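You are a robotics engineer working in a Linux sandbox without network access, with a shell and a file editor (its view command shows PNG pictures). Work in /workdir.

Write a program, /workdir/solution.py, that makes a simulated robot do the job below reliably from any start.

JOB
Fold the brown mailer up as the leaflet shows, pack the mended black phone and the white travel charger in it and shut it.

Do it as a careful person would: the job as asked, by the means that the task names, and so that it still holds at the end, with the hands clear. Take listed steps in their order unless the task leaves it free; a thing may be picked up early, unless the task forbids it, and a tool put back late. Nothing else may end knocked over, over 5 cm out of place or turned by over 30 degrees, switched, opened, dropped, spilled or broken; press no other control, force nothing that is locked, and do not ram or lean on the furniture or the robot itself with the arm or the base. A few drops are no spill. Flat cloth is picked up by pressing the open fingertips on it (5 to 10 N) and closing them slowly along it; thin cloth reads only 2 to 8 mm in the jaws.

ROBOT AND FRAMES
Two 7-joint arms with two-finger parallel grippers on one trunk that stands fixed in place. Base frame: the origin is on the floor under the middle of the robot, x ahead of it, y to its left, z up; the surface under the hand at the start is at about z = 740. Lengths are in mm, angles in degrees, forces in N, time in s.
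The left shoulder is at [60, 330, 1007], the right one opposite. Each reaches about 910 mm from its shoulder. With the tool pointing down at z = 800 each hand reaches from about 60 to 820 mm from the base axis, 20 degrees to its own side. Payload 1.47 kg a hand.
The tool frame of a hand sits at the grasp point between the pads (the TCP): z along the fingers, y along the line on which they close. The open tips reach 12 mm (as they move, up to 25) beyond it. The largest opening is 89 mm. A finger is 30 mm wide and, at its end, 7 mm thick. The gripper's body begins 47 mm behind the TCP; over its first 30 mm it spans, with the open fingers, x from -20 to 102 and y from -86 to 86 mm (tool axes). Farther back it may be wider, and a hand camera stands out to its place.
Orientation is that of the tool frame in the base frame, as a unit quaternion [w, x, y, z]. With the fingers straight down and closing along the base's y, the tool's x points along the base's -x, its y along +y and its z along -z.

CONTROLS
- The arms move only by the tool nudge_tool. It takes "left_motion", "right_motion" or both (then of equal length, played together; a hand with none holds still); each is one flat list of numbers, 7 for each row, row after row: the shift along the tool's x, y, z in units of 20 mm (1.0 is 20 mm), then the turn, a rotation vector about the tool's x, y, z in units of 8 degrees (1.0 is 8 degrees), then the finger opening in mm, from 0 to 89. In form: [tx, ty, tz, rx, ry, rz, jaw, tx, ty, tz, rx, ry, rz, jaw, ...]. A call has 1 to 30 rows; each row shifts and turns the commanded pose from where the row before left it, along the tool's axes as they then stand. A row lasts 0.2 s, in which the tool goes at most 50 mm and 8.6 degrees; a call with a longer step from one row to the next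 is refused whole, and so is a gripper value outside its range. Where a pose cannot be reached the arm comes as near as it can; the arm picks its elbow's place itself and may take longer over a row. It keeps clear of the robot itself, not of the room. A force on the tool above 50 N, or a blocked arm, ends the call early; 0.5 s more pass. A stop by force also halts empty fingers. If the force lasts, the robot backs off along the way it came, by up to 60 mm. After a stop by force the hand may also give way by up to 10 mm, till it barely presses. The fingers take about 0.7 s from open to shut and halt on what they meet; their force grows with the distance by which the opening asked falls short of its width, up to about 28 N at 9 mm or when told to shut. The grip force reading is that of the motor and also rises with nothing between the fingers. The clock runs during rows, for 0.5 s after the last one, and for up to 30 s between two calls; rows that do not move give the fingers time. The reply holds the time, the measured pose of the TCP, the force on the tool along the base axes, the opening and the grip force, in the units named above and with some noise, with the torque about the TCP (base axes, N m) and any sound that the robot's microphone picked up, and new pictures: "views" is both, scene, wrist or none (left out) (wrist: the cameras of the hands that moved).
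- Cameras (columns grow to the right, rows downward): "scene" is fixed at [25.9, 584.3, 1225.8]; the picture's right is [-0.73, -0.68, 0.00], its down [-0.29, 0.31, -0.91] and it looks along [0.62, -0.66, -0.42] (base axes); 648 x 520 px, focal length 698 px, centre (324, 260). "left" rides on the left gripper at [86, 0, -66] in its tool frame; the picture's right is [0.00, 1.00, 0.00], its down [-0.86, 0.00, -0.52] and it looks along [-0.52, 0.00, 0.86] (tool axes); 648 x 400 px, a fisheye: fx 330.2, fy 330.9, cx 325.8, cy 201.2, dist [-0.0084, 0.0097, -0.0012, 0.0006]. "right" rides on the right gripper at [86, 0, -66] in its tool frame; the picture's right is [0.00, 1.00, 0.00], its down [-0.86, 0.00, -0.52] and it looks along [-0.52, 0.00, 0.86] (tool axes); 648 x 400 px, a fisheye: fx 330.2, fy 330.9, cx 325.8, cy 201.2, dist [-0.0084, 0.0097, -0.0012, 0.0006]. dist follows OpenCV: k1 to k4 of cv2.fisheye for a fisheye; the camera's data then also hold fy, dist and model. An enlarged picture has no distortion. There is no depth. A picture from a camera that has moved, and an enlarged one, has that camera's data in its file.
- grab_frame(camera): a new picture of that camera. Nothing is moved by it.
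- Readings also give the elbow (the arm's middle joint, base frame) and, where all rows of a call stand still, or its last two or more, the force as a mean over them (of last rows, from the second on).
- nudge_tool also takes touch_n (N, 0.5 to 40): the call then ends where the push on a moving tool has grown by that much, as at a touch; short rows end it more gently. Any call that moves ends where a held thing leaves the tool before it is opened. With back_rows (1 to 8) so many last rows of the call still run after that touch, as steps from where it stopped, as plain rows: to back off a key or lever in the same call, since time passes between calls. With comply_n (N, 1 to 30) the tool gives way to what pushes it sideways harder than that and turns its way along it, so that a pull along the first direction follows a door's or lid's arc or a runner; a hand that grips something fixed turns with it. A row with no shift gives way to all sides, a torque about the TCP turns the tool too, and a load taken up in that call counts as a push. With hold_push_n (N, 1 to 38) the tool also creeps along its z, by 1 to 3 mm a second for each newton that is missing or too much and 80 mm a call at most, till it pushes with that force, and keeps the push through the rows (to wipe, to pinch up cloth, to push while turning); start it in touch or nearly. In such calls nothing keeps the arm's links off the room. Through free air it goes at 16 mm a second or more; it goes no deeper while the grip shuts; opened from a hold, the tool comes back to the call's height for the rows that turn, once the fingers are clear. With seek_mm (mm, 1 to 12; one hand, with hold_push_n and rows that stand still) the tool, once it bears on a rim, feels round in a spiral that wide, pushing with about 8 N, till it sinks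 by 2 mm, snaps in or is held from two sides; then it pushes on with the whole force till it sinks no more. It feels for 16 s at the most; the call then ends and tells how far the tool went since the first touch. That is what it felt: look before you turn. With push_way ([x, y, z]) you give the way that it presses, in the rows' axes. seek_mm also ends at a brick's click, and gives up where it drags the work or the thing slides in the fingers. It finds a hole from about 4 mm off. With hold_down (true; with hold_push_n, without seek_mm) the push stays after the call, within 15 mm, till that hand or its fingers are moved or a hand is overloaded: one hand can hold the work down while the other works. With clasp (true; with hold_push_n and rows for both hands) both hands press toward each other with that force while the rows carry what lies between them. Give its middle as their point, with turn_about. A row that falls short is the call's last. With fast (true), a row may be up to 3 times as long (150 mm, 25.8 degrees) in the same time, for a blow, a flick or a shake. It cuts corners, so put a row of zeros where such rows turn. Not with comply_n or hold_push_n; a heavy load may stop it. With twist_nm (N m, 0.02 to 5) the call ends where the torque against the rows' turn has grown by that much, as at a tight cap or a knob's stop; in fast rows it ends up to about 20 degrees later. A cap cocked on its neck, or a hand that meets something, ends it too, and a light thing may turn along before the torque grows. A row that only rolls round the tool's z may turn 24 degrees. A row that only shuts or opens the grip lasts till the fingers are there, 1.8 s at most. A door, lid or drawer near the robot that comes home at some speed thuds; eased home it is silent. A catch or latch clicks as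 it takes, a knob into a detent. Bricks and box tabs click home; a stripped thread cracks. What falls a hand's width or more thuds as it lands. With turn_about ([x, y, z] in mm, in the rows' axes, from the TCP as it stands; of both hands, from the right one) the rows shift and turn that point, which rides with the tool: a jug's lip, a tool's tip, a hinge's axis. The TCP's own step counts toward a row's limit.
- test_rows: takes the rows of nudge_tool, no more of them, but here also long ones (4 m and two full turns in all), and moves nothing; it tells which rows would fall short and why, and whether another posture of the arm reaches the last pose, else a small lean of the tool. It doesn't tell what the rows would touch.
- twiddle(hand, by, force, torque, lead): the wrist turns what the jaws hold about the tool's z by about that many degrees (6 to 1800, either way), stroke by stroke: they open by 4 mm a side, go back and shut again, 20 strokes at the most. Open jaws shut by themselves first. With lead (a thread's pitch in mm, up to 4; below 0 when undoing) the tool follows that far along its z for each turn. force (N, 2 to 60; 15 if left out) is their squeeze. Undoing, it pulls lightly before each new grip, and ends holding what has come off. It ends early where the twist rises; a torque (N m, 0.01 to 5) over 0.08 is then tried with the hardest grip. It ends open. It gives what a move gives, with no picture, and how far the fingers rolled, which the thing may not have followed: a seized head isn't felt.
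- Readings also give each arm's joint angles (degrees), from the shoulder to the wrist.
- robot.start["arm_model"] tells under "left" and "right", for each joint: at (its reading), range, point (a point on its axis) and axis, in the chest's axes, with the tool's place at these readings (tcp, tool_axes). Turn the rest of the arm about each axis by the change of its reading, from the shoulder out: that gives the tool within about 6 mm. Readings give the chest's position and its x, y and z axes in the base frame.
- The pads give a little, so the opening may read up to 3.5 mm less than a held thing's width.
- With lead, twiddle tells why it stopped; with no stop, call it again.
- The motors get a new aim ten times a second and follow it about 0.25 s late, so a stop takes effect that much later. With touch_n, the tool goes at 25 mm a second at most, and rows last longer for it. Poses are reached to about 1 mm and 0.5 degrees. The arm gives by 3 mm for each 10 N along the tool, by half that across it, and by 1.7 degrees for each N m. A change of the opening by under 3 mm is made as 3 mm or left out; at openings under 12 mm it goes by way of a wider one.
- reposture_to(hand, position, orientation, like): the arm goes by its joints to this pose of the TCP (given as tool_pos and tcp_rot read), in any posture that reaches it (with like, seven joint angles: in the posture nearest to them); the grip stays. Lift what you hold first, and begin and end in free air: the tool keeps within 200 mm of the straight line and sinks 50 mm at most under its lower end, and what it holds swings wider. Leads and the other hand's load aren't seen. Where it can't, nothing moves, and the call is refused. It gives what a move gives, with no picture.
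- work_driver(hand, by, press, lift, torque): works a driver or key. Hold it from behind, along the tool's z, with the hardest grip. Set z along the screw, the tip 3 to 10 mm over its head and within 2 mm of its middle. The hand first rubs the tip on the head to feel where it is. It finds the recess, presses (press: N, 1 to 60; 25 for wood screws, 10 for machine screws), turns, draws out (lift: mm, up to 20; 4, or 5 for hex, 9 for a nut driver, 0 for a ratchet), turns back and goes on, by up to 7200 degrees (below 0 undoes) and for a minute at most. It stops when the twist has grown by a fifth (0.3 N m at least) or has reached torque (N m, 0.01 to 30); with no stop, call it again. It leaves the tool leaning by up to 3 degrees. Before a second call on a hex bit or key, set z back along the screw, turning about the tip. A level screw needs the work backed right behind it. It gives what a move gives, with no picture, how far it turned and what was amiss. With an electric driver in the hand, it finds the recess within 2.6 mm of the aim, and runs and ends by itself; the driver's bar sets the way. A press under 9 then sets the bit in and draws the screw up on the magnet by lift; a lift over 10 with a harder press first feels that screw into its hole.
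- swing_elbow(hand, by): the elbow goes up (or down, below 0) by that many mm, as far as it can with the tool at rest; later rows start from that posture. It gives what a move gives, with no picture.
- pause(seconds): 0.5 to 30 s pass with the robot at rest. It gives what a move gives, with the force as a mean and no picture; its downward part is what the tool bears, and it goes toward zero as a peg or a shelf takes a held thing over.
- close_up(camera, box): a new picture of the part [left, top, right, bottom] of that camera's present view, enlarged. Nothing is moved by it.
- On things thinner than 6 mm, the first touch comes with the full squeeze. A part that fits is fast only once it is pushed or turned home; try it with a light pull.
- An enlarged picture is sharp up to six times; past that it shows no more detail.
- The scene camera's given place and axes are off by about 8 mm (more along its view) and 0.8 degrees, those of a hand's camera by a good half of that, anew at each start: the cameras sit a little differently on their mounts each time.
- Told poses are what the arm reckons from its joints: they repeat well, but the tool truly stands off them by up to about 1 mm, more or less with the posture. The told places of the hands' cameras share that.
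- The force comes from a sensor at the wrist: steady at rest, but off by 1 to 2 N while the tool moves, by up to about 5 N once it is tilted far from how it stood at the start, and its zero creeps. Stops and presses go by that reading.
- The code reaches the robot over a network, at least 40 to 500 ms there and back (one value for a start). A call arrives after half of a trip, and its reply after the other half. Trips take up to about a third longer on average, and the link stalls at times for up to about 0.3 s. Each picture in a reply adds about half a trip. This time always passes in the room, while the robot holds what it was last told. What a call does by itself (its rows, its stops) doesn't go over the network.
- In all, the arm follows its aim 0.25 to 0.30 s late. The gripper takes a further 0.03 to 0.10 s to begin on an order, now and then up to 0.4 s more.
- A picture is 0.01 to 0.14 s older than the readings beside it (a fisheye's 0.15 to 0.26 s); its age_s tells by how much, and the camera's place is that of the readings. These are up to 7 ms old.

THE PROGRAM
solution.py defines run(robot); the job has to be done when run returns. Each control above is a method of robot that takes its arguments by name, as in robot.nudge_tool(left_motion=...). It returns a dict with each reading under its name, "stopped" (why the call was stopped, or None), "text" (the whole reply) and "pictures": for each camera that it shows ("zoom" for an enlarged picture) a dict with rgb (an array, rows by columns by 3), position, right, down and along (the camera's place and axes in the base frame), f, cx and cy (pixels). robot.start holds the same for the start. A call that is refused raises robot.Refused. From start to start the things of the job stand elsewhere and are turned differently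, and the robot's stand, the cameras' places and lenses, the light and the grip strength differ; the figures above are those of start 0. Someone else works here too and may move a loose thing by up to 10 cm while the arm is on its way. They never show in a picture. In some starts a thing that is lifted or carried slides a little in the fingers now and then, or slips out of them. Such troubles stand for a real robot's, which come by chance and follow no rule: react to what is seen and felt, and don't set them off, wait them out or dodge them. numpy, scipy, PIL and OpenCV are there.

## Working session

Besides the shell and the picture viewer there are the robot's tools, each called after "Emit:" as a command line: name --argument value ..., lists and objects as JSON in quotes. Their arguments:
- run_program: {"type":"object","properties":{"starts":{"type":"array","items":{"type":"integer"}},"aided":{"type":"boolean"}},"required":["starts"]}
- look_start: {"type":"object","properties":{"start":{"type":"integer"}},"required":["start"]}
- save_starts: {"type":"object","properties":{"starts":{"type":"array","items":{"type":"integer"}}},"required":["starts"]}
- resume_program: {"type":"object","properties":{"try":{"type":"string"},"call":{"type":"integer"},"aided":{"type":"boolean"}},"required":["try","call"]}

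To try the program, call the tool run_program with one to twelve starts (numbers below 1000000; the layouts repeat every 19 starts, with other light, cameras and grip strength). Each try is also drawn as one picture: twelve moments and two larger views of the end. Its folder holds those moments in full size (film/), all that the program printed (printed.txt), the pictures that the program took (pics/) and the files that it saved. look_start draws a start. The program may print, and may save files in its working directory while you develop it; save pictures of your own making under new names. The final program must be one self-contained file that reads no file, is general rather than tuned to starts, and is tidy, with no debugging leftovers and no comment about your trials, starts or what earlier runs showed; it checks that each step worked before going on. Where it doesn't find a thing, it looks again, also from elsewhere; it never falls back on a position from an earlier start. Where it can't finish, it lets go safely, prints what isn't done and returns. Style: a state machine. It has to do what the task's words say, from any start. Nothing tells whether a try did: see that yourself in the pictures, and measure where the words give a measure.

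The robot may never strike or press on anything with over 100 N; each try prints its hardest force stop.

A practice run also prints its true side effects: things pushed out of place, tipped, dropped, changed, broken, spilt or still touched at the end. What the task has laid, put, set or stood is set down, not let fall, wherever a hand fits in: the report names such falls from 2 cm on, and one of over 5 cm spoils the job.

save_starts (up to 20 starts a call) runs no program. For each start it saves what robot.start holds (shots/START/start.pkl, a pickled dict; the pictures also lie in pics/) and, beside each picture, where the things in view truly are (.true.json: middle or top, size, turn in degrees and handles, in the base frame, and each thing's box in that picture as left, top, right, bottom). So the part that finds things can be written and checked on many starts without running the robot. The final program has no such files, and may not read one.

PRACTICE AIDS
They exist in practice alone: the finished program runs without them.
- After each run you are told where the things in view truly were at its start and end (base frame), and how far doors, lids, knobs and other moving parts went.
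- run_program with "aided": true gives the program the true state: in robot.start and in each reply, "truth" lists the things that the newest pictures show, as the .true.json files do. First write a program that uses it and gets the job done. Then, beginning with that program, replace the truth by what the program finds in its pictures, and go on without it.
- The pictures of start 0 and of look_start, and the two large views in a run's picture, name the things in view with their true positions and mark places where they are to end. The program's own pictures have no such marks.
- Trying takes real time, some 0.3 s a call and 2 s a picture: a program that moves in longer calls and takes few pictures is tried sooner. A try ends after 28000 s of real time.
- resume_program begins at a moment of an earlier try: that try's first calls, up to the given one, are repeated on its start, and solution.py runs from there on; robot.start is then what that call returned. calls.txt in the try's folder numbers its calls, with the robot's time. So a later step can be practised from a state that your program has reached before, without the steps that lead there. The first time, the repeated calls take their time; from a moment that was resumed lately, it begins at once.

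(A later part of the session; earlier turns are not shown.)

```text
truly, parts that move: brown mailer right front ear turns from 90 (shut) to 0 (open) degrees: -0 at the start, -11.1 to 156.4 on the way, 89.4 at the end; brown mailer right inner wall turns from 90 (shut) to 0 (open) degrees: -0 at the start, -0 to 109.2 on the way, 89.5 at the end; brown mailer right wall top turns from 90 (shut) to 0 (open) degrees: -0 at the start, -1.1 to 98.4 on the way, 89.8 at the end; brown mailer left front ear turns from 90 (shut) to 0 (open) degrees: -0 at the start, -11.1 to 155.8 on the way, 89.4 at the end; brown mailer left outer wall turns from 90 (shut) to 0 (open) degrees: -0 at the start, -0 to 90.2 on the way, 89.5 at the end; brown mailer left wall top turns from 90 (shut) to 0 (open) degrees: -0 at the start, -1 to 99 on the way, 90.3 at the end; brown mailer right outer wall turns from 90 (shut) to 0 (open) degrees: -0 at the start, -0 to 90.4 on the way, 89.5 at the end; brown mailer left inner wall turns from 90 (shut) to 0 (open) degrees: -0 at the start, -0 to 108.2 on the way, 89.1 at the end
   edge 300 [464.3 141.9] 287 [array([ 471., -195.]), array([516., 414.])]
0 survey: 
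26 clear_area: L2q19
57 turn_blank: L3q19 moved[-7. -2.]
97 raise_tuck: slid0.7 | L4q15 tuck=27
132 back_wall: L5q17 back=90 lid=-12 tuck=24 lbe=-29 rbe=-29
181 front_wall: slid-5.9 | L6q17 front=80 lfe=-2 rfe=-2
262 place_box: L7q15 | L8q17
304 right_ears: L9q16 rbe=87 rfe=90
354 left_ears: L10q14 | L11q17 | L12q16 lbe=88 lfe=90
   >> stopped in row 24 (left hand): the held thing left the tool; the commanded pose is now the measured one
   >> heard: click
433 left_wall: slid0.7 | L13q9 lw=90
   >> heard: click
498 right_wall: L14q13 | L15q14 | slid-3.0 | L16q11 rw=90
586 pack_phone: L17q13 ERR-1,-3,0.6 | L19q11 | L20q12
   >> stopped in row 21 (left hand): the held thing left the tool; the commanded pose is now the measured one
[660] TROUBLE | l tip[194.4 -14.8  63.7] F[-0.1  0.2 -0.2] w0.0 | r tip[-151.   -53.8  224.8] F[-0.7  0.5 -0.7] w14.4
642 pack_charger: 
pack_charger: stopped in row 21 (left hand): the held thing left the tool; the commanded pose is now the measured one
660 recover: L22q12
667 pack_charger: L24q14 ERR-1,-3,1.0 | L25q12
709 right_wing: L26q13 | L27q14 rw=89
745 tuck_flap: L28q13 tuck=82
772 left_wing: L29q9 | L30q9 ERR-3,-0,0.3 | L31q10 lw=91
821 shut_lid: L32q11 | L33q9 ERR-1,-3,0.5 lid=92 tuck=108(88)
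The mailer is folded, packed and shut.

start 89: the program ran to its end; ended at 910 s after 403 calls; force stops 0; side effects: none; picture: runs/070_start89/film.png
truly, at the start (base frame, mm): brown mailer middle [561.0, 35.0, 741.0], turned -54.0 degrees; mended black phone middle [539.0, -347.0, 748.0], turned 18.0 degrees; brown mailer inside top [564.0, 38.0, 743.0], turned -54.0 degrees; white travel charger middle [627.0, 337.0, 751.0], turned -92.0 degrees; brown mailer right front ear middle [559.0, -99.0, 741.0], turned to -0.0 degrees (shut 90.0, open 0.0); brown mailer front wall middle [495.0, -13.0, 741.0], turned to 0.0 degrees (shut 90.0, open 0.0); brown mailer left inner wall middle [451.0, 185.0, 741.0], turned to -0.0 degrees (shut 90.0, open 0.0); brown mailer right outer wall middle [631.0, -61.0, 741.0], turned to -0.0 degrees (shut 90.0, open 0.0); brown mailer left wall top middle [470.0, 159.0, 741.0], turned to -0.0 degrees (shut 90.0, open 0.0); brown mailer right wall top middle [651.0, -88.0, 741.0], turned to -0.0 degrees (shut 90.0, open 0.0); brown mailer left front ear middle [432.0, 74.0, 741.0], turned to -0.0 degrees (shut 90.0, open 0.0); brown mailer left outer wall middle [490.0, 131.0, 741.0], turned to -0.0 degrees (shut 90.0, open 0.0); brown mailer right inner wall middle [670.0, -115.0, 741.0], turned to -0.0 degrees (shut 90.0, open 0.0); brown mailer left back ear middle [562.0, 170.0, 741.0], turned to 0.0 degrees (shut 90.0, open 0.0); brown mailer right back ear middle [689.0, -4.0, 741.0], turned to 0.0 degrees (shut 90.0, open 0.0); brown mailer back wall middle [627.0, 84.0, 741.0], turned to -0.0 degrees (shut 90.0, open 0.0)
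truly, at the end (base frame, mm): brown mailer middle [485.0, 31.0, 741.0], turned 91.0 degrees; brown mailer left wall top middle [487.0, -54.0, 802.0], turned to 90.8 degrees (shut 90.0, open 0.0); brown mailer right wall top middle [483.0, 116.0, 802.0], turned to 90.6 degrees (shut 90.0, open 0.0); brown mailer left lid wing middle [485.0, -45.0, 778.0], turned to 91.8 degrees (shut 90.0, open 0.0); brown mailer right lid wing middle [482.0, 108.0, 778.0], turned to 90.6 degrees (shut 90.0, open 0.0); brown mailer left outer wall middle [487.0, -58.0, 772.0], turned to 89.5 degrees (shut 90.0, open 0.0); brown mailer right outer wall middle [483.0, 120.0, 772.0], turned to 89.5 degrees (shut 90.0, open 0.0); brown mailer left inner wall middle [487.0, -50.0, 773.0], turned to 88.5 degrees (shut 90.0, open 0.0); brown mailer right inner wall middle [483.0, 112.0, 773.0], turned to 88.7 degrees (shut 90.0, open 0.0); brown mailer lid middle [485.0, 31.0, 800.0], turned to 91.4 degrees (shut 90.0, open 0.0); brown mailer front wall middle [537.0, 32.0, 772.0], turned to 89.2 degrees (shut 90.0, open 0.0); brown mailer tuck flap middle [534.0, 32.0, 771.0], turned to 88.2 degrees (shut 90.0, open 0.0); brown mailer back wall middle [434.0, 30.0, 772.0], turned to 91.2 degrees (shut 90.0, open 0.0); mailer leaflet middle [950.0, -16.0, 873.0], turned -79.0 degrees
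truly, parts that move: brown mailer right front ear turns from 90 (shut) to 0 (open) degrees: -0 at the start, -12.1 to 155.8 on the way, 89.4 at the end; brown mailer front wall turns from 90 (shut) to 0 (open) degrees: 0 at the start, 0 to 140 on the way, 89.2 at the end; brown mailer left inner wall turns from 90 (shut) to 0 (open) degrees: -0 at the start, -0 to 109 on the way, 88.5 at the end; brown mailer right outer wall turns from 90 (shut) to 0 (open) degrees: -0 at the start, -0 to 90.4 on the way, 89.5 at the end; brown mailer left wall top turns from 90 (shut) to 0 (open) degrees: -0 at the start, -0 to 99.2 on the way, 90.8 at the end; brown mailer right wall top turns from 90 (shut) to 0 (open) degrees: -0 at the start, -0 to 99 on the way, 90.6 at the end; brown mailer left front ear turns from 90 (shut) to 0 (open) degrees: -0 at the start, -12.1 to 155 on the way, 89.4 at the end; brown mailer left outer wall turns from 90 (shut) to 0 (open) degrees: -0 at the start, -0 to 90.4 on the way, 89.5 at the end
   edge 351 [562.8  35.3] 306 [array([ 540., -345.]), array([618., 336.])]
0 survey: 
26 clear_area: L2q18
56 clear_area: L4q16
78 drag_blank: L5q-4/18 moved[-35. -28.]
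96 drag_blank: L6q-5/17 moved[-43. -31.]
117 turn_blank: L7q16
155 raise_tuck: slid-0.4 | L8q17 tuck=29
190 back_wall: L9q15 back=90 lid=-10 tuck=19 lbe=-29 rbe=-30
241 front_wall: slid-6.3 | L10q16 front=81 lfe=-3 rfe=-5
321 place_box: L11q16 | L12q17
361 right_ears: L13q15 rbe=87 rfe=89
412 left_ears: L14q14 ERR-1,-3,0.0 | L15q19 | L16q17 lbe=86 lfe=89
   >> stopped in row 24 (left hand): the held thing left the tool; the commanded pose is now the measured one
   >> heard: click
490 left_wall: slid-0.8 | L17q14 lw=90
   >> heard: click
554 right_wall: L18q12 | L19q14 | slid-2.0 | L20q11 rw=90
643 pack_phone: L21q13 ERR-1,-4,0.3 | L23q14 ERR-1,-3,0.4 | L24q11 ERR-1,-3,0.1
697 pack_charger: L26q13 ERR1,-3,-0.2 | L27q11 ERR-1,-3,-0.2
737 right_wing: L28q13 | L29q13 rw=91
773 tuck_flap: L30q12 tuck=84
800 left_wing: L31q8 | L32q11 | L33q12 lw=91
852 shut_lid: L34q11 ERR-1,-3,0.1 | L35q10 ERR-1,-3,0.2 lid=92 tuck=109(88)
The mailer is folded, packed and shut.

start 90: the program ran to its end; ended at 872 s after 391 calls; force stops 0; side effects: none; picture: runs/070_start90/film.png
truly, at the start (base frame, mm): brown mailer middle [595.0, 40.0, 741.0], turned -161.0 degrees; mended black phone middle [589.0, -314.0, 748.0], turned -120.0 degrees; brown mailer inside top [596.0, 36.0, 743.0], turned -161.0 degrees; white travel charger middle [631.0, 315.0, 751.0], turned -160.0 degrees; brown mailer front wall middle [568.0, 117.0, 741.0], turned to 0.0 degrees (shut 90.0, open 0.0); brown mailer right front ear middle [467.0, 81.0, 741.0], turned to -0.0 degrees (shut 90.0, open 0.0); brown mailer left front ear middle [670.0, 151.0, 741.0], turned to -0.0 degrees (shut 90.0, open 0.0); brown mailer right lid wing middle [554.0, -146.0, 741.0], turned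 to 0.0 degrees (shut 90.0, open 0.0); brown mailer right outer wall middle [482.0, 1.0, 741.0], turned to -0.0 degrees (shut 90.0, open 0.0); brown mailer right back ear middle [520.0, -71.0, 741.0], turned to 0.0 degrees (shut 90.0, open 0.0); brown mailer right wall top middle [450.0, -10.0, 741.0], turned to -0.0 degrees (shut 90.0, open 0.0); brown mailer right inner wall middle [419.0, -21.0, 741.0], turned to -0.0 degrees (shut 90.0, open 0.0); brown mailer left outer wall middle [707.0, 79.0, 741.0], turned to -0.0 degrees (shut 90.0, open 0.0); brown mailer left wall top middle [739.0, 90.0, 741.0], turned to -0.0 degrees (shut 90.0, open 0.0); brown mailer lid middle [648.0, -113.0, 741.0], turned to -0.0 degrees (shut 90.0, open 0.0); brown mailer back wall middle [622.0, -38.0, 741.0], turned to -0.0 degrees (shut 90.0, open 0.0)
truly, at the end (base frame, mm): brown mailer right wall top middle [473.0, 115.0, 802.0], turned to 90.5 degrees (shut 90.0, open 0.0); brown mailer left wall top middle [478.0, -55.0, 802.0], turned to 91.5 degrees (shut 90.0, open 0.0); brown mailer right lid wing middle [472.0, 107.0, 778.0], turned to 90.4 degrees (shut 90.0, open 0.0); brown mailer left lid wing middle [476.0, -47.0, 778.0], turned to 89.8 degrees (shut 90.0, open 0.0); brown mailer right outer wall middle [473.0, 118.0, 772.0], turned to 89.5 degrees (shut 90.0, open 0.0); brown mailer left outer wall middle [478.0, -59.0, 772.0], turned to 89.5 degrees (shut 90.0, open 0.0); brown mailer right inner wall middle [473.0, 111.0, 773.0], turned to 88.8 degrees (shut 90.0, open 0.0); brown mailer left inner wall middle [478.0, -52.0, 773.0], turned to 87.9 degrees (shut 90.0, open 0.0); brown mailer lid middle [475.0, 30.0, 800.0], turned to 91.4 degrees (shut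 90.0, open 0.0); brown mailer front wall middle [527.0, 31.0, 772.0], turned to 89.2 degrees (shut 90.0, open 0.0); brown mailer tuck flap middle [524.0, 31.0, 771.0], turned to 88.2 degrees (shut 90.0, open 0.0); brown mailer back wall middle [425.0, 28.0, 772.0], turned to 91.2 degrees (shut 90.0, open 0.0)
truly, parts that move: brown mailer front wall turns from 90 (shut) to 0 (open) degrees: 0 at the start, 0 to 138.3 on the way, 89.2 at the end; brown mailer right front ear turns from 90 (shut) to 0 (open) degrees: -0 at the start, -8.4 to 152.9 on the way, 89.4 at the end; brown mailer left front ear turns from 90 (shut) to 0 (open) degrees: -0 at the start, -8.4 to 153.2 on the way, 89.4 at the end; brown mailer right lid wing turns from 90 (shut) to 0 (open) degrees: 0 at the start, -0.4 to 157.9 on the way, 90.4 at the end; brown mailer right outer wall turns from 90 (shut) to 0 (open) degrees: -0 at the start, -0 to 90.4 on the way, 89.5 at the end; brown mailer right back ear turns from 90 (shut) to 0 (open) degrees: 0 at the start, -59.5 to 154.8 on the way, 89.5 at the end; brown mailer right wall top turns from 90 (shut) to 0 (open) degrees: -0 at the start, -0.2 to 98.9 on the way, 90.5 at the end; brown mailer right inner wall turns from 90 (shut) to 0 (open) degrees: -0 at the start, -0.1 to 108.7 on the way, 88.8 at the end
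   edge 396 [594.9  39.3] 199 [array([ 588., -315.]), array([624., 321.])]
0 survey: 
25 clear_area: L2q21
53 drag_blank: L3q-4/20 moved[-42.  34.]
71 drag_blank: L4q-6/20 moved[-38.  27.]
   >> stopped in row 2 (left hand): the held thing left the tool; the commanded pose is now the measured one
90 turn_blank: L5q18 moved[-6. -2.]
136 raise_tuck: slid0.4 | L6q17 tuck=28
168 back_wall: L7q15 back=90 lid=-10 tuck=20 lbe=-31 rbe=-31
216 front_wall: slid-4.9 | L8q17 front=79 lfe=0 rfe=-4
295 place_box: L9q15 | L10q17
335 right_ears: L11q15 rbe=88 rfe=88
387 left_ears: L12q15 | L13q19 | L14q17 lbe=90 lfe=87
   >> heard: click
464 left_wall: slid-0.8 | L15q14 lw=90
   >> heard: click
525 right_wall: L16q13 | L17q15 | slid-0.7 | L18q14 rw=90
611 pack_phone: L19q14 | L21q15 | L22q14
664 pack_charger: L24q14 | L25q14
706 right_wing: L26q14 | L27q14 rw=90
740 tuck_flap: L28q14 tuck=82
767 left_wing: L29q14 | L30q14 | L31q15 lw=91
815 shut_lid: L32q13 | L33q11 lid=92 tuck=87
The mailer is folded, packed and shut.

start 91: the program ran to its end; ended at 857 s after 374 calls; force stops 0; side effects: none; picture: runs/070_start91/film.png
truly, at the start (base frame, mm): brown mailer middle [554.0, 80.0, 741.0], turned -106.0 degrees; mended black phone middle [534.0, -312.0, 748.0], turned 64.0 degrees; brown mailer inside top [558.0, 79.0, 743.0], turned -106.0 degrees; white travel charger middle [645.0, 345.0, 751.0], turned -6.0 degrees; brown mailer right inner wall middle [504.0, -98.0, 741.0], turned to -0.0 degrees (shut 90.0, open 0.0); brown mailer right wall top middle [513.0, -67.0, 741.0], turned to -0.0 degrees (shut 90.0, open 0.0); brown mailer right outer wall middle [522.0, -34.0, 741.0], turned to -0.0 degrees (shut 90.0, open 0.0); brown mailer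 right front ear middle [448.0, -1.0, 741.0], turned to -0.0 degrees (shut 90.0, open 0.0); brown mailer left front ear middle [506.0, 206.0, 741.0], turned to -0.0 degrees (shut 90.0, open 0.0); brown mailer front wall middle [476.0, 103.0, 741.0], turned to 0.0 degrees (shut 90.0, open 0.0); brown mailer right back ear middle [603.0, -45.0, 741.0], turned to 0.0 degrees (shut 90.0, open 0.0); brown mailer left outer wall middle [587.0, 195.0, 741.0], turned to -0.0 degrees (shut 90.0, open 0.0); brown mailer left wall top middle [596.0, 227.0, 741.0], turned to -0.0 degrees (shut 90.0, open 0.0); brown mailer left inner wall middle [605.0, 259.0, 741.0], turned to -0.0 degrees (shut 90.0, open 0.0); brown mailer right lid wing middle [684.0, -59.0, 741.0], turned to 0.0 degrees (shut 90.0, open 0.0); brown mailer back wall middle [633.0, 58.0, 741.0], turned to -0.0 degrees (shut 90.0, open 0.0)
truly, at the end (base frame, mm): brown mailer left wall top middle [470.0, -55.0, 803.0], turned to 89.5 degrees (shut 90.0, open 0.0); brown mailer right wall top middle [467.0, 115.0, 803.0], turned to 88.1 degrees (shut 90.0, open 0.0); brown mailer left lid wing middle [468.0, -46.0, 778.0], turned to 91.1 degrees (shut 90.0, open 0.0); brown mailer right lid wing middle [466.0, 107.0, 778.0], turned to 90.3 degrees (shut 90.0, open 0.0); brown mailer left outer wall middle [470.0, -58.0, 772.0], turned to 89.5 degrees (shut 90.0, open 0.0); brown mailer right outer wall middle [467.0, 119.0, 772.0], turned to 89.5 degrees (shut 90.0, open 0.0); brown mailer left inner wall middle [470.0, -51.0, 773.0], turned to 89.8 degrees (shut 90.0, open 0.0); brown mailer right inner wall middle [467.0, 112.0, 773.0], turned to 91.2 degrees (shut 90.0, open 0.0); brown mailer lid middle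 [468.0, 30.0, 800.0], turned to 91.4 degrees (shut 90.0, open 0.0); brown mailer front wall middle [520.0, 31.0, 772.0], turned to 89.2 degrees (shut 90.0, open 0.0); brown mailer tuck flap middle [517.0, 31.0, 771.0], turned to 88.2 degrees (shut 90.0, open 0.0); brown mailer back wall middle [418.0, 29.0, 772.0], turned to 91.2 degrees (shut 90.0, open 0.0); mailer leaflet middle [906.0, -75.0, 873.0], turned -110.0 degrees
truly, parts that move: brown mailer right inner wall turns from 90 (shut) to 0 (open) degrees: -0 at the start, -0 to 107.9 on the way, 91.2 at the end; brown mailer right wall top turns from 90 (shut) to 0 (open) degrees: -0 at the start, -1 to 96.2 on the way, 88.1 at the end; brown mailer right outer wall turns from 90 (shut) to 0 (open) degrees: -0 at the start, -0 to 90.4 on the way, 89.5 at the end; brown mailer right front ear turns from 90 (shut) to 0 (open) degrees: -0 at the start, -7.4 to 151.3 on the way, 89.4 at the end; brown mailer left front ear turns from 90 (shut) to 0 (open) degrees: -0 at the start, -7.4 to 154.2 on the way, 89.4 at the end; brown mailer front wall turns from 90 (shut) to 0 (open) degrees: 0 at the start, 0 to 137.7 on the way, 89.2 at the end; brown mailer right back ear turns from 90 (shut) to 0 (open) degrees: 0 at the start, -53.4 to 153.1 on the way, 89.5 at the end; brown mailer left outer wall turns from 90 (shut) to 0 (open) degrees: -0 at the start, -0 to 90.3 on the way, 89.5 at the end
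   edge 348 [553.7  80.5] 254 [array([ 534., -312.]), array([642., 336.])]
0 survey: 
26 clear_area: L2q19
56 turn_blank: L3q18
100 raise_tuck: slid0.9 | L4q17 tuck=27
135 back_wall: L5q15 back=91 lid=-13 tuck=24 lbe=-28 rbe=-32
185 front_wall: slid-6.4 | L6q13 front=79 lfe=-1 rfe=-3
264 place_box: L7q14 | L8q17
304 right_ears: L9q14 rbe=86 rfe=89
353 left_ears: L10q16 | L11q20 | L12q19 lbe=90 lfe=89
   >> stopped in row 24 (left hand): the held thing left the tool; the commanded pose is now the measured one
   >> heard: click
433 left_wall: slid-1.1 | L13q14 lw=90
   >> heard: click
497 right_wall: L14q11 | L15q13 | slid-1.8 | L16q10 rw=90
585 pack_phone: L17q12 | L19q14 | L20q12
643 pack_charger: L22q12 | L23q12
686 right_wing: L24q10 | L25q11 rw=91
722 tuck_flap: L26q10 tuck=84
749 left_wing: L27q11 | L28q13 | L29q14 lw=91
799 shut_lid: L30q10 | L31q9 lid=92 tuck=110(88)
The mailer is folded, packed and shut.

start 92: the program ran to its end; ended at 800 s after 390 calls; force stops 0; side effects: none; picture: runs/070_start92/film.png
truly, at the start (base frame, mm): brown mailer middle [462.0, -75.0, 741.0], turned -64.0 degrees; mended black phone middle [589.0, -315.0, 748.0], turned -24.0 degrees; brown mailer inside top [466.0, -73.0, 743.0], turned -64.0 degrees; white travel charger middle [571.0, 260.0, 751.0], turned -179.0 degrees; brown mailer right front ear middle [437.0, -207.0, 741.0], turned to -0.0 degrees (shut 90.0, open 0.0); brown mailer left inner wall middle [380.0, 92.0, 741.0], turned to -0.0 degrees (shut 90.0, open 0.0); brown mailer left wall top middle [395.0, 63.0, 741.0], turned to -0.0 degrees (shut 90.0, open 0.0); brown mailer left back ear middle [487.0, 57.0, 741.0], turned to 0.0 degrees (shut 90.0, open 0.0); brown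 mailer front wall middle [389.0, -111.0, 741.0], turned to 0.0 degrees (shut 90.0, open 0.0); brown mailer right outer wall middle [514.0, -181.0, 741.0], turned to -0.0 degrees (shut 90.0, open 0.0); brown mailer left outer wall middle [409.0, 32.0, 741.0], turned to -0.0 degrees (shut 90.0, open 0.0); brown mailer right wall top middle [529.0, -212.0, 741.0], turned to -0.0 degrees (shut 90.0, open 0.0); brown mailer left lid wing middle [564.0, 86.0, 741.0], turned to 0.0 degrees (shut 90.0, open 0.0); brown mailer right inner wall middle [544.0, -241.0, 741.0], turned to -0.0 degrees (shut 90.0, open 0.0); brown mailer left front ear middle [342.0, -14.0, 741.0], turned to -0.0 degrees (shut 90.0, open 0.0); brown mailer right back ear middle [582.0, -135.0, 741.0], turned to 0.0 degrees (shut 90.0, open 0.0)
truly, at the end (base frame, mm): brown mailer middle [462.0, 33.0, 741.0], turned 90.0 degrees; brown mailer right wall top middle [462.0, 119.0, 803.0], turned to 87.2 degrees (shut 90.0, open 0.0); brown mailer left wall top middle [462.0, -52.0, 803.0], turned to 88.6 degrees (shut 90.0, open 0.0); brown mailer right lid wing middle [461.0, 111.0, 778.0], turned to 89.8 degrees (shut 90.0, open 0.0); brown mailer left lid wing middle [461.0, -44.0, 778.0], turned to 90.0 degrees (shut 90.0, open 0.0); brown mailer right outer wall middle [462.0, 122.0, 772.0], turned to 89.5 degrees (shut 90.0, open 0.0); brown mailer right inner wall middle [462.0, 115.0, 773.0], turned to 92.1 degrees (shut 90.0, open 0.0); brown mailer left outer wall middle [462.0, -55.0, 772.0], turned to 89.5 degrees (shut 90.0, open 0.0); brown mailer left inner wall middle [462.0, -48.0, 773.0], turned to 90.8 degrees (shut 90.0, open 0.0); brown mailer lid middle [462.0, 33.0, 800.0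], turned to 91.4 degrees (shut 90.0, open 0.0); brown mailer front wall middle [514.0, 33.0, 772.0], turned to 89.2 degrees (shut 90.0, open 0.0); brown mailer tuck flap middle [511.0, 33.0, 771.0], turned to 88.2 degrees (shut 90.0, open 0.0); brown mailer back wall middle [412.0, 33.0, 772.0], turned to 91.2 degrees (shut 90.0, open 0.0)
truly, parts that move: brown mailer right front ear turns from 90 (shut) to 0 (open) degrees: -0 at the start, -10.9 to 156.4 on the way, 89.4 at the end; brown mailer left inner wall turns from 90 (shut) to 0 (open) degrees: -0 at the start, -0 to 108.7 on the way, 90.8 at the end; brown mailer left wall top turns from 90 (shut) to 0 (open) degrees: -0 at the start, -0 to 99 on the way, 88.6 at the end; brown mailer left back ear turns from 90 (shut) to 0 (open) degrees: 0 at the start, -45.1 to 147.3 on the way, 89.5 at the end; brown mailer front wall turns from 90 (shut) to 0 (open) degrees: 0 at the start, 0 to 139.4 on the way, 89.2 at the end; brown mailer right outer wall turns from 90 (shut) to 0 (open) degrees: -0 at the start, -0 to 90.4 on the way, 89.5 at the end; brown mailer left outer wall turns from 90 (shut) to 0 (open) degrees: -0 at the start, -0 to 90.2 on the way, 89.5 at the end; brown mailer right wall top turns from 90 (shut) to 0 (open) degrees: -0 at the start, -0.5 to 91.2 on the way, 87.2 at the end
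   >> ELBOW [70.0, -475.0, 1267.1]
   >> ELBOW [68.9, -474.9, 1267.1]
   >> ELBOW [68.9, -474.9, 1267.1]
   edge 345 [460.4 -74.8] 296 [array([ 588., -315.]), array([570., 270.])]
0 survey: 
23 clear_area: L2q20
49 clear_area: L4q20
74 turn_blank: L5q19 moved[-6.  0.]
108 raise_tuck: slid-1.1 | L6q16 tuck=27
139 back_wall: L7q17 back=91 lid=-13(-8) tuck=24 lbe=-24 rbe=-23
186 front_wall: slid-4.1 | L8q15 front=79 lfe=-1 rfe=-6
259 place_box: L9q14 | L10q19
295 right_ears: L11q18 rbe=85 rfe=88
341 left_ears: L12q16 | L13q17 | L14q16 lbe=88 lfe=92
   >> heard: click
414 left_wall: slid-1.0 | L15q12 lw=90
   >> heard: click
472 right_wall: L16q14 | L17q17 | slid-1.0 | L18q12 rw=90
552 pack_phone: L19q13 | L21q11 | L22q12
605 pack_charger: L24q15 | L25q12
643 right_wing: L26q13 | L27q13 rw=90
   >> stopped in row 19 (right hand): the held thing left the tool; the commanded pose is now the measured one
675 tuck_flap: L28q14 tuck=84
702 left_wing: L29q9 | L30q12 | L31q12 lw=92
746 shut_lid: L32q11 | L33q8 lid=92 tuck=109(88)
The mailer is folded, packed and shut.

start 93: the program ran to its end; ended at 841 s after 374 calls; force stops 0; side effects: none; picture: runs/070_start93/film.png
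truly, at the start (base frame, mm): brown mailer middle [567.0, 75.0, 741.0], turned -144.0 degrees; mended black phone middle [704.0, -238.0, 748.0], turned 140.0 degrees; brown mailer inside top [569.0, 72.0, 743.0], turned -144.0 degrees; white travel charger middle [652.0, 436.0, 751.0], turned 131.0 degrees; brown mailer right inner wall middle [416.0, -34.0, 741.0], turned to -0.0 degrees (shut 90.0, open 0.0); brown mailer right back ear middle [527.0, -53.0, 741.0], turned to 0.0 degrees (shut 90.0, open 0.0); brown mailer right wall top middle [443.0, -15.0, 741.0], turned to -0.0 degrees (shut 90.0, open 0.0); brown mailer right lid wing middle [582.0, -115.0, 741.0], turned to 0.0 degrees (shut 90.0, open 0.0); brown mailer right outer wall middle [470.0, 5.0, 741.0], turned to -0.0 degrees (shut 90.0, open 0.0); brown mailer right front ear middle [432.0, 77.0, 741.0], turned to -0.0 degrees (shut 90.0, open 0.0); brown mailer back wall middle [615.0, 9.0, 741.0], turned to -0.0 degrees (shut 90.0, open 0.0); brown mailer lid middle [662.0, -56.0, 741.0], turned to -0.0 degrees (shut 90.0, open 0.0); brown mailer tuck flap middle [707.0, -118.0, 741.0], turned to -0.0 degrees (shut 90.0, open 0.0); brown mailer front wall middle [519.0, 141.0, 741.0], turned to 0.0 degrees (shut 90.0, open 0.0)
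truly, at the end (base frame, mm): brown mailer right wall top middle [472.0, 115.0, 802.0], turned to 90.4 degrees (shut 90.0, open 0.0); brown mailer left wall top middle [476.0, -55.0, 803.0], turned to 88.8 degrees (shut 90.0, open 0.0); brown mailer right lid wing middle [471.0, 107.0, 778.0], turned to 89.9 degrees (shut 90.0, open 0.0); brown mailer left lid wing middle [475.0, -47.0, 778.0], turned to 90.9 degrees (shut 90.0, open 0.0); brown mailer right outer wall middle [472.0, 119.0, 772.0], turned to 89.5 degrees (shut 90.0, open 0.0); brown mailer left outer wall middle [476.0, -58.0, 772.0], turned to 89.5 degrees (shut 90.0, open 0.0); brown mailer right inner wall middle [472.0, 111.0, 773.0], turned to 88.9 degrees (shut 90.0, open 0.0); brown mailer left inner wall middle [476.0, -51.0, 773.0], turned to 90.5 degrees (shut 90.0, open 0.0); brown mailer lid middle [474.0, 30.0, 800.0], turned to 91.3 degrees (shut 90.0, open 0.0); brown mailer front wall middle [526.0, 31.0, 772.0], turned to 89.2 degrees (shut 90.0, open 0.0); brown mailer tuck flap middle [523.0, 31.0, 771.0], turned to 88.3 degrees (shut 90.0, open 0.0); brown mailer back wall middle [423.0, 29.0, 772.0], turned to 91.2 degrees (shut 90.0, open 0.0)
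truly, parts that move: brown mailer right inner wall turns from 90 (shut) to 0 (open) degrees: -0 at the start, -0 to 110.1 on the way, 88.9 at the end; brown mailer right back ear turns from 90 (shut) to 0 (open) degrees: 0 at the start, -53.9 to 154 on the way, 89.5 at the end; brown mailer right wall top turns from 90 (shut) to 0 (open) degrees: -0 at the start, -0 to 95.8 on the way, 90.4 at the end; brown mailer right lid wing turns from 90 (shut) to 0 (open) degrees: 0 at the start, 0 to 157.4 on the way, 89.9 at the end; brown mailer right outer wall turns from 90 (shut) to 0 (open) degrees: -0 at the start, -0 to 90.4 on the way, 89.5 at the end; brown mailer right front ear turns from 90 (shut) to 0 (open) degrees: -0 at the start, -9.1 to 152.9 on the way, 89.4 at the end; brown mailer back wall turns from 90 (shut) to 0 (open) degrees: -0 at the start, -0 to 153.6 on the way, 91.2 at the end; brown mailer lid turns from 90 (shut) to 0 (open) degrees: -0 at the start, -25.3 to 91.5 on the way, 91.3 at the end
   edge 396 [566.8  74.1] 216 [array([ 702., -240.]), array([654., 435.])]
0 survey: 
21 drag_blank: L1q-6/21 moved[-47.  11.]
42 drag_blank: L2q3/22 moved[-26.   8.]
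60 turn_blank: L3q21 moved[-6. -1.]
105 raise_tuck: slid0.0 | L4q17 tuck=27
138 back_wall: L5q17 moved[ 5. -3.] back=90 lid=-12 tuck=24 lbe=-29 rbe=-31
185 front_wall: slid-4.7 | L6q16 front=80 lfe=-1 rfe=0
260 place_box: L7q18 | L8q17
300 right_ears: L9q15 rbe=86 rfe=91
351 left_ears: L10q14 | L11q19 | L12q18 lbe=89 lfe=89
   >> heard: click
427 left_wall: slid-0.6 | L13q16 lw=90
   >> heard: click
487 right_wall: L14q13 | L15q13 | slid-1.8 | L16q9 rw=90
573 pack_phone: L17q12 | L19q15 | L20q11
630 pack_charger: L22q12 | L23q12
672 right_wing: L24q12 | L25q13 rw=91
707 tuck_flap: L26q12 tuck=84
735 left_wing: L27q10 | L28q14 | L29q15 lw=90
782 shut_lid: L30q11 | L31q10 lid=92 tuck=88
The mailer is folded, packed and shut.
```

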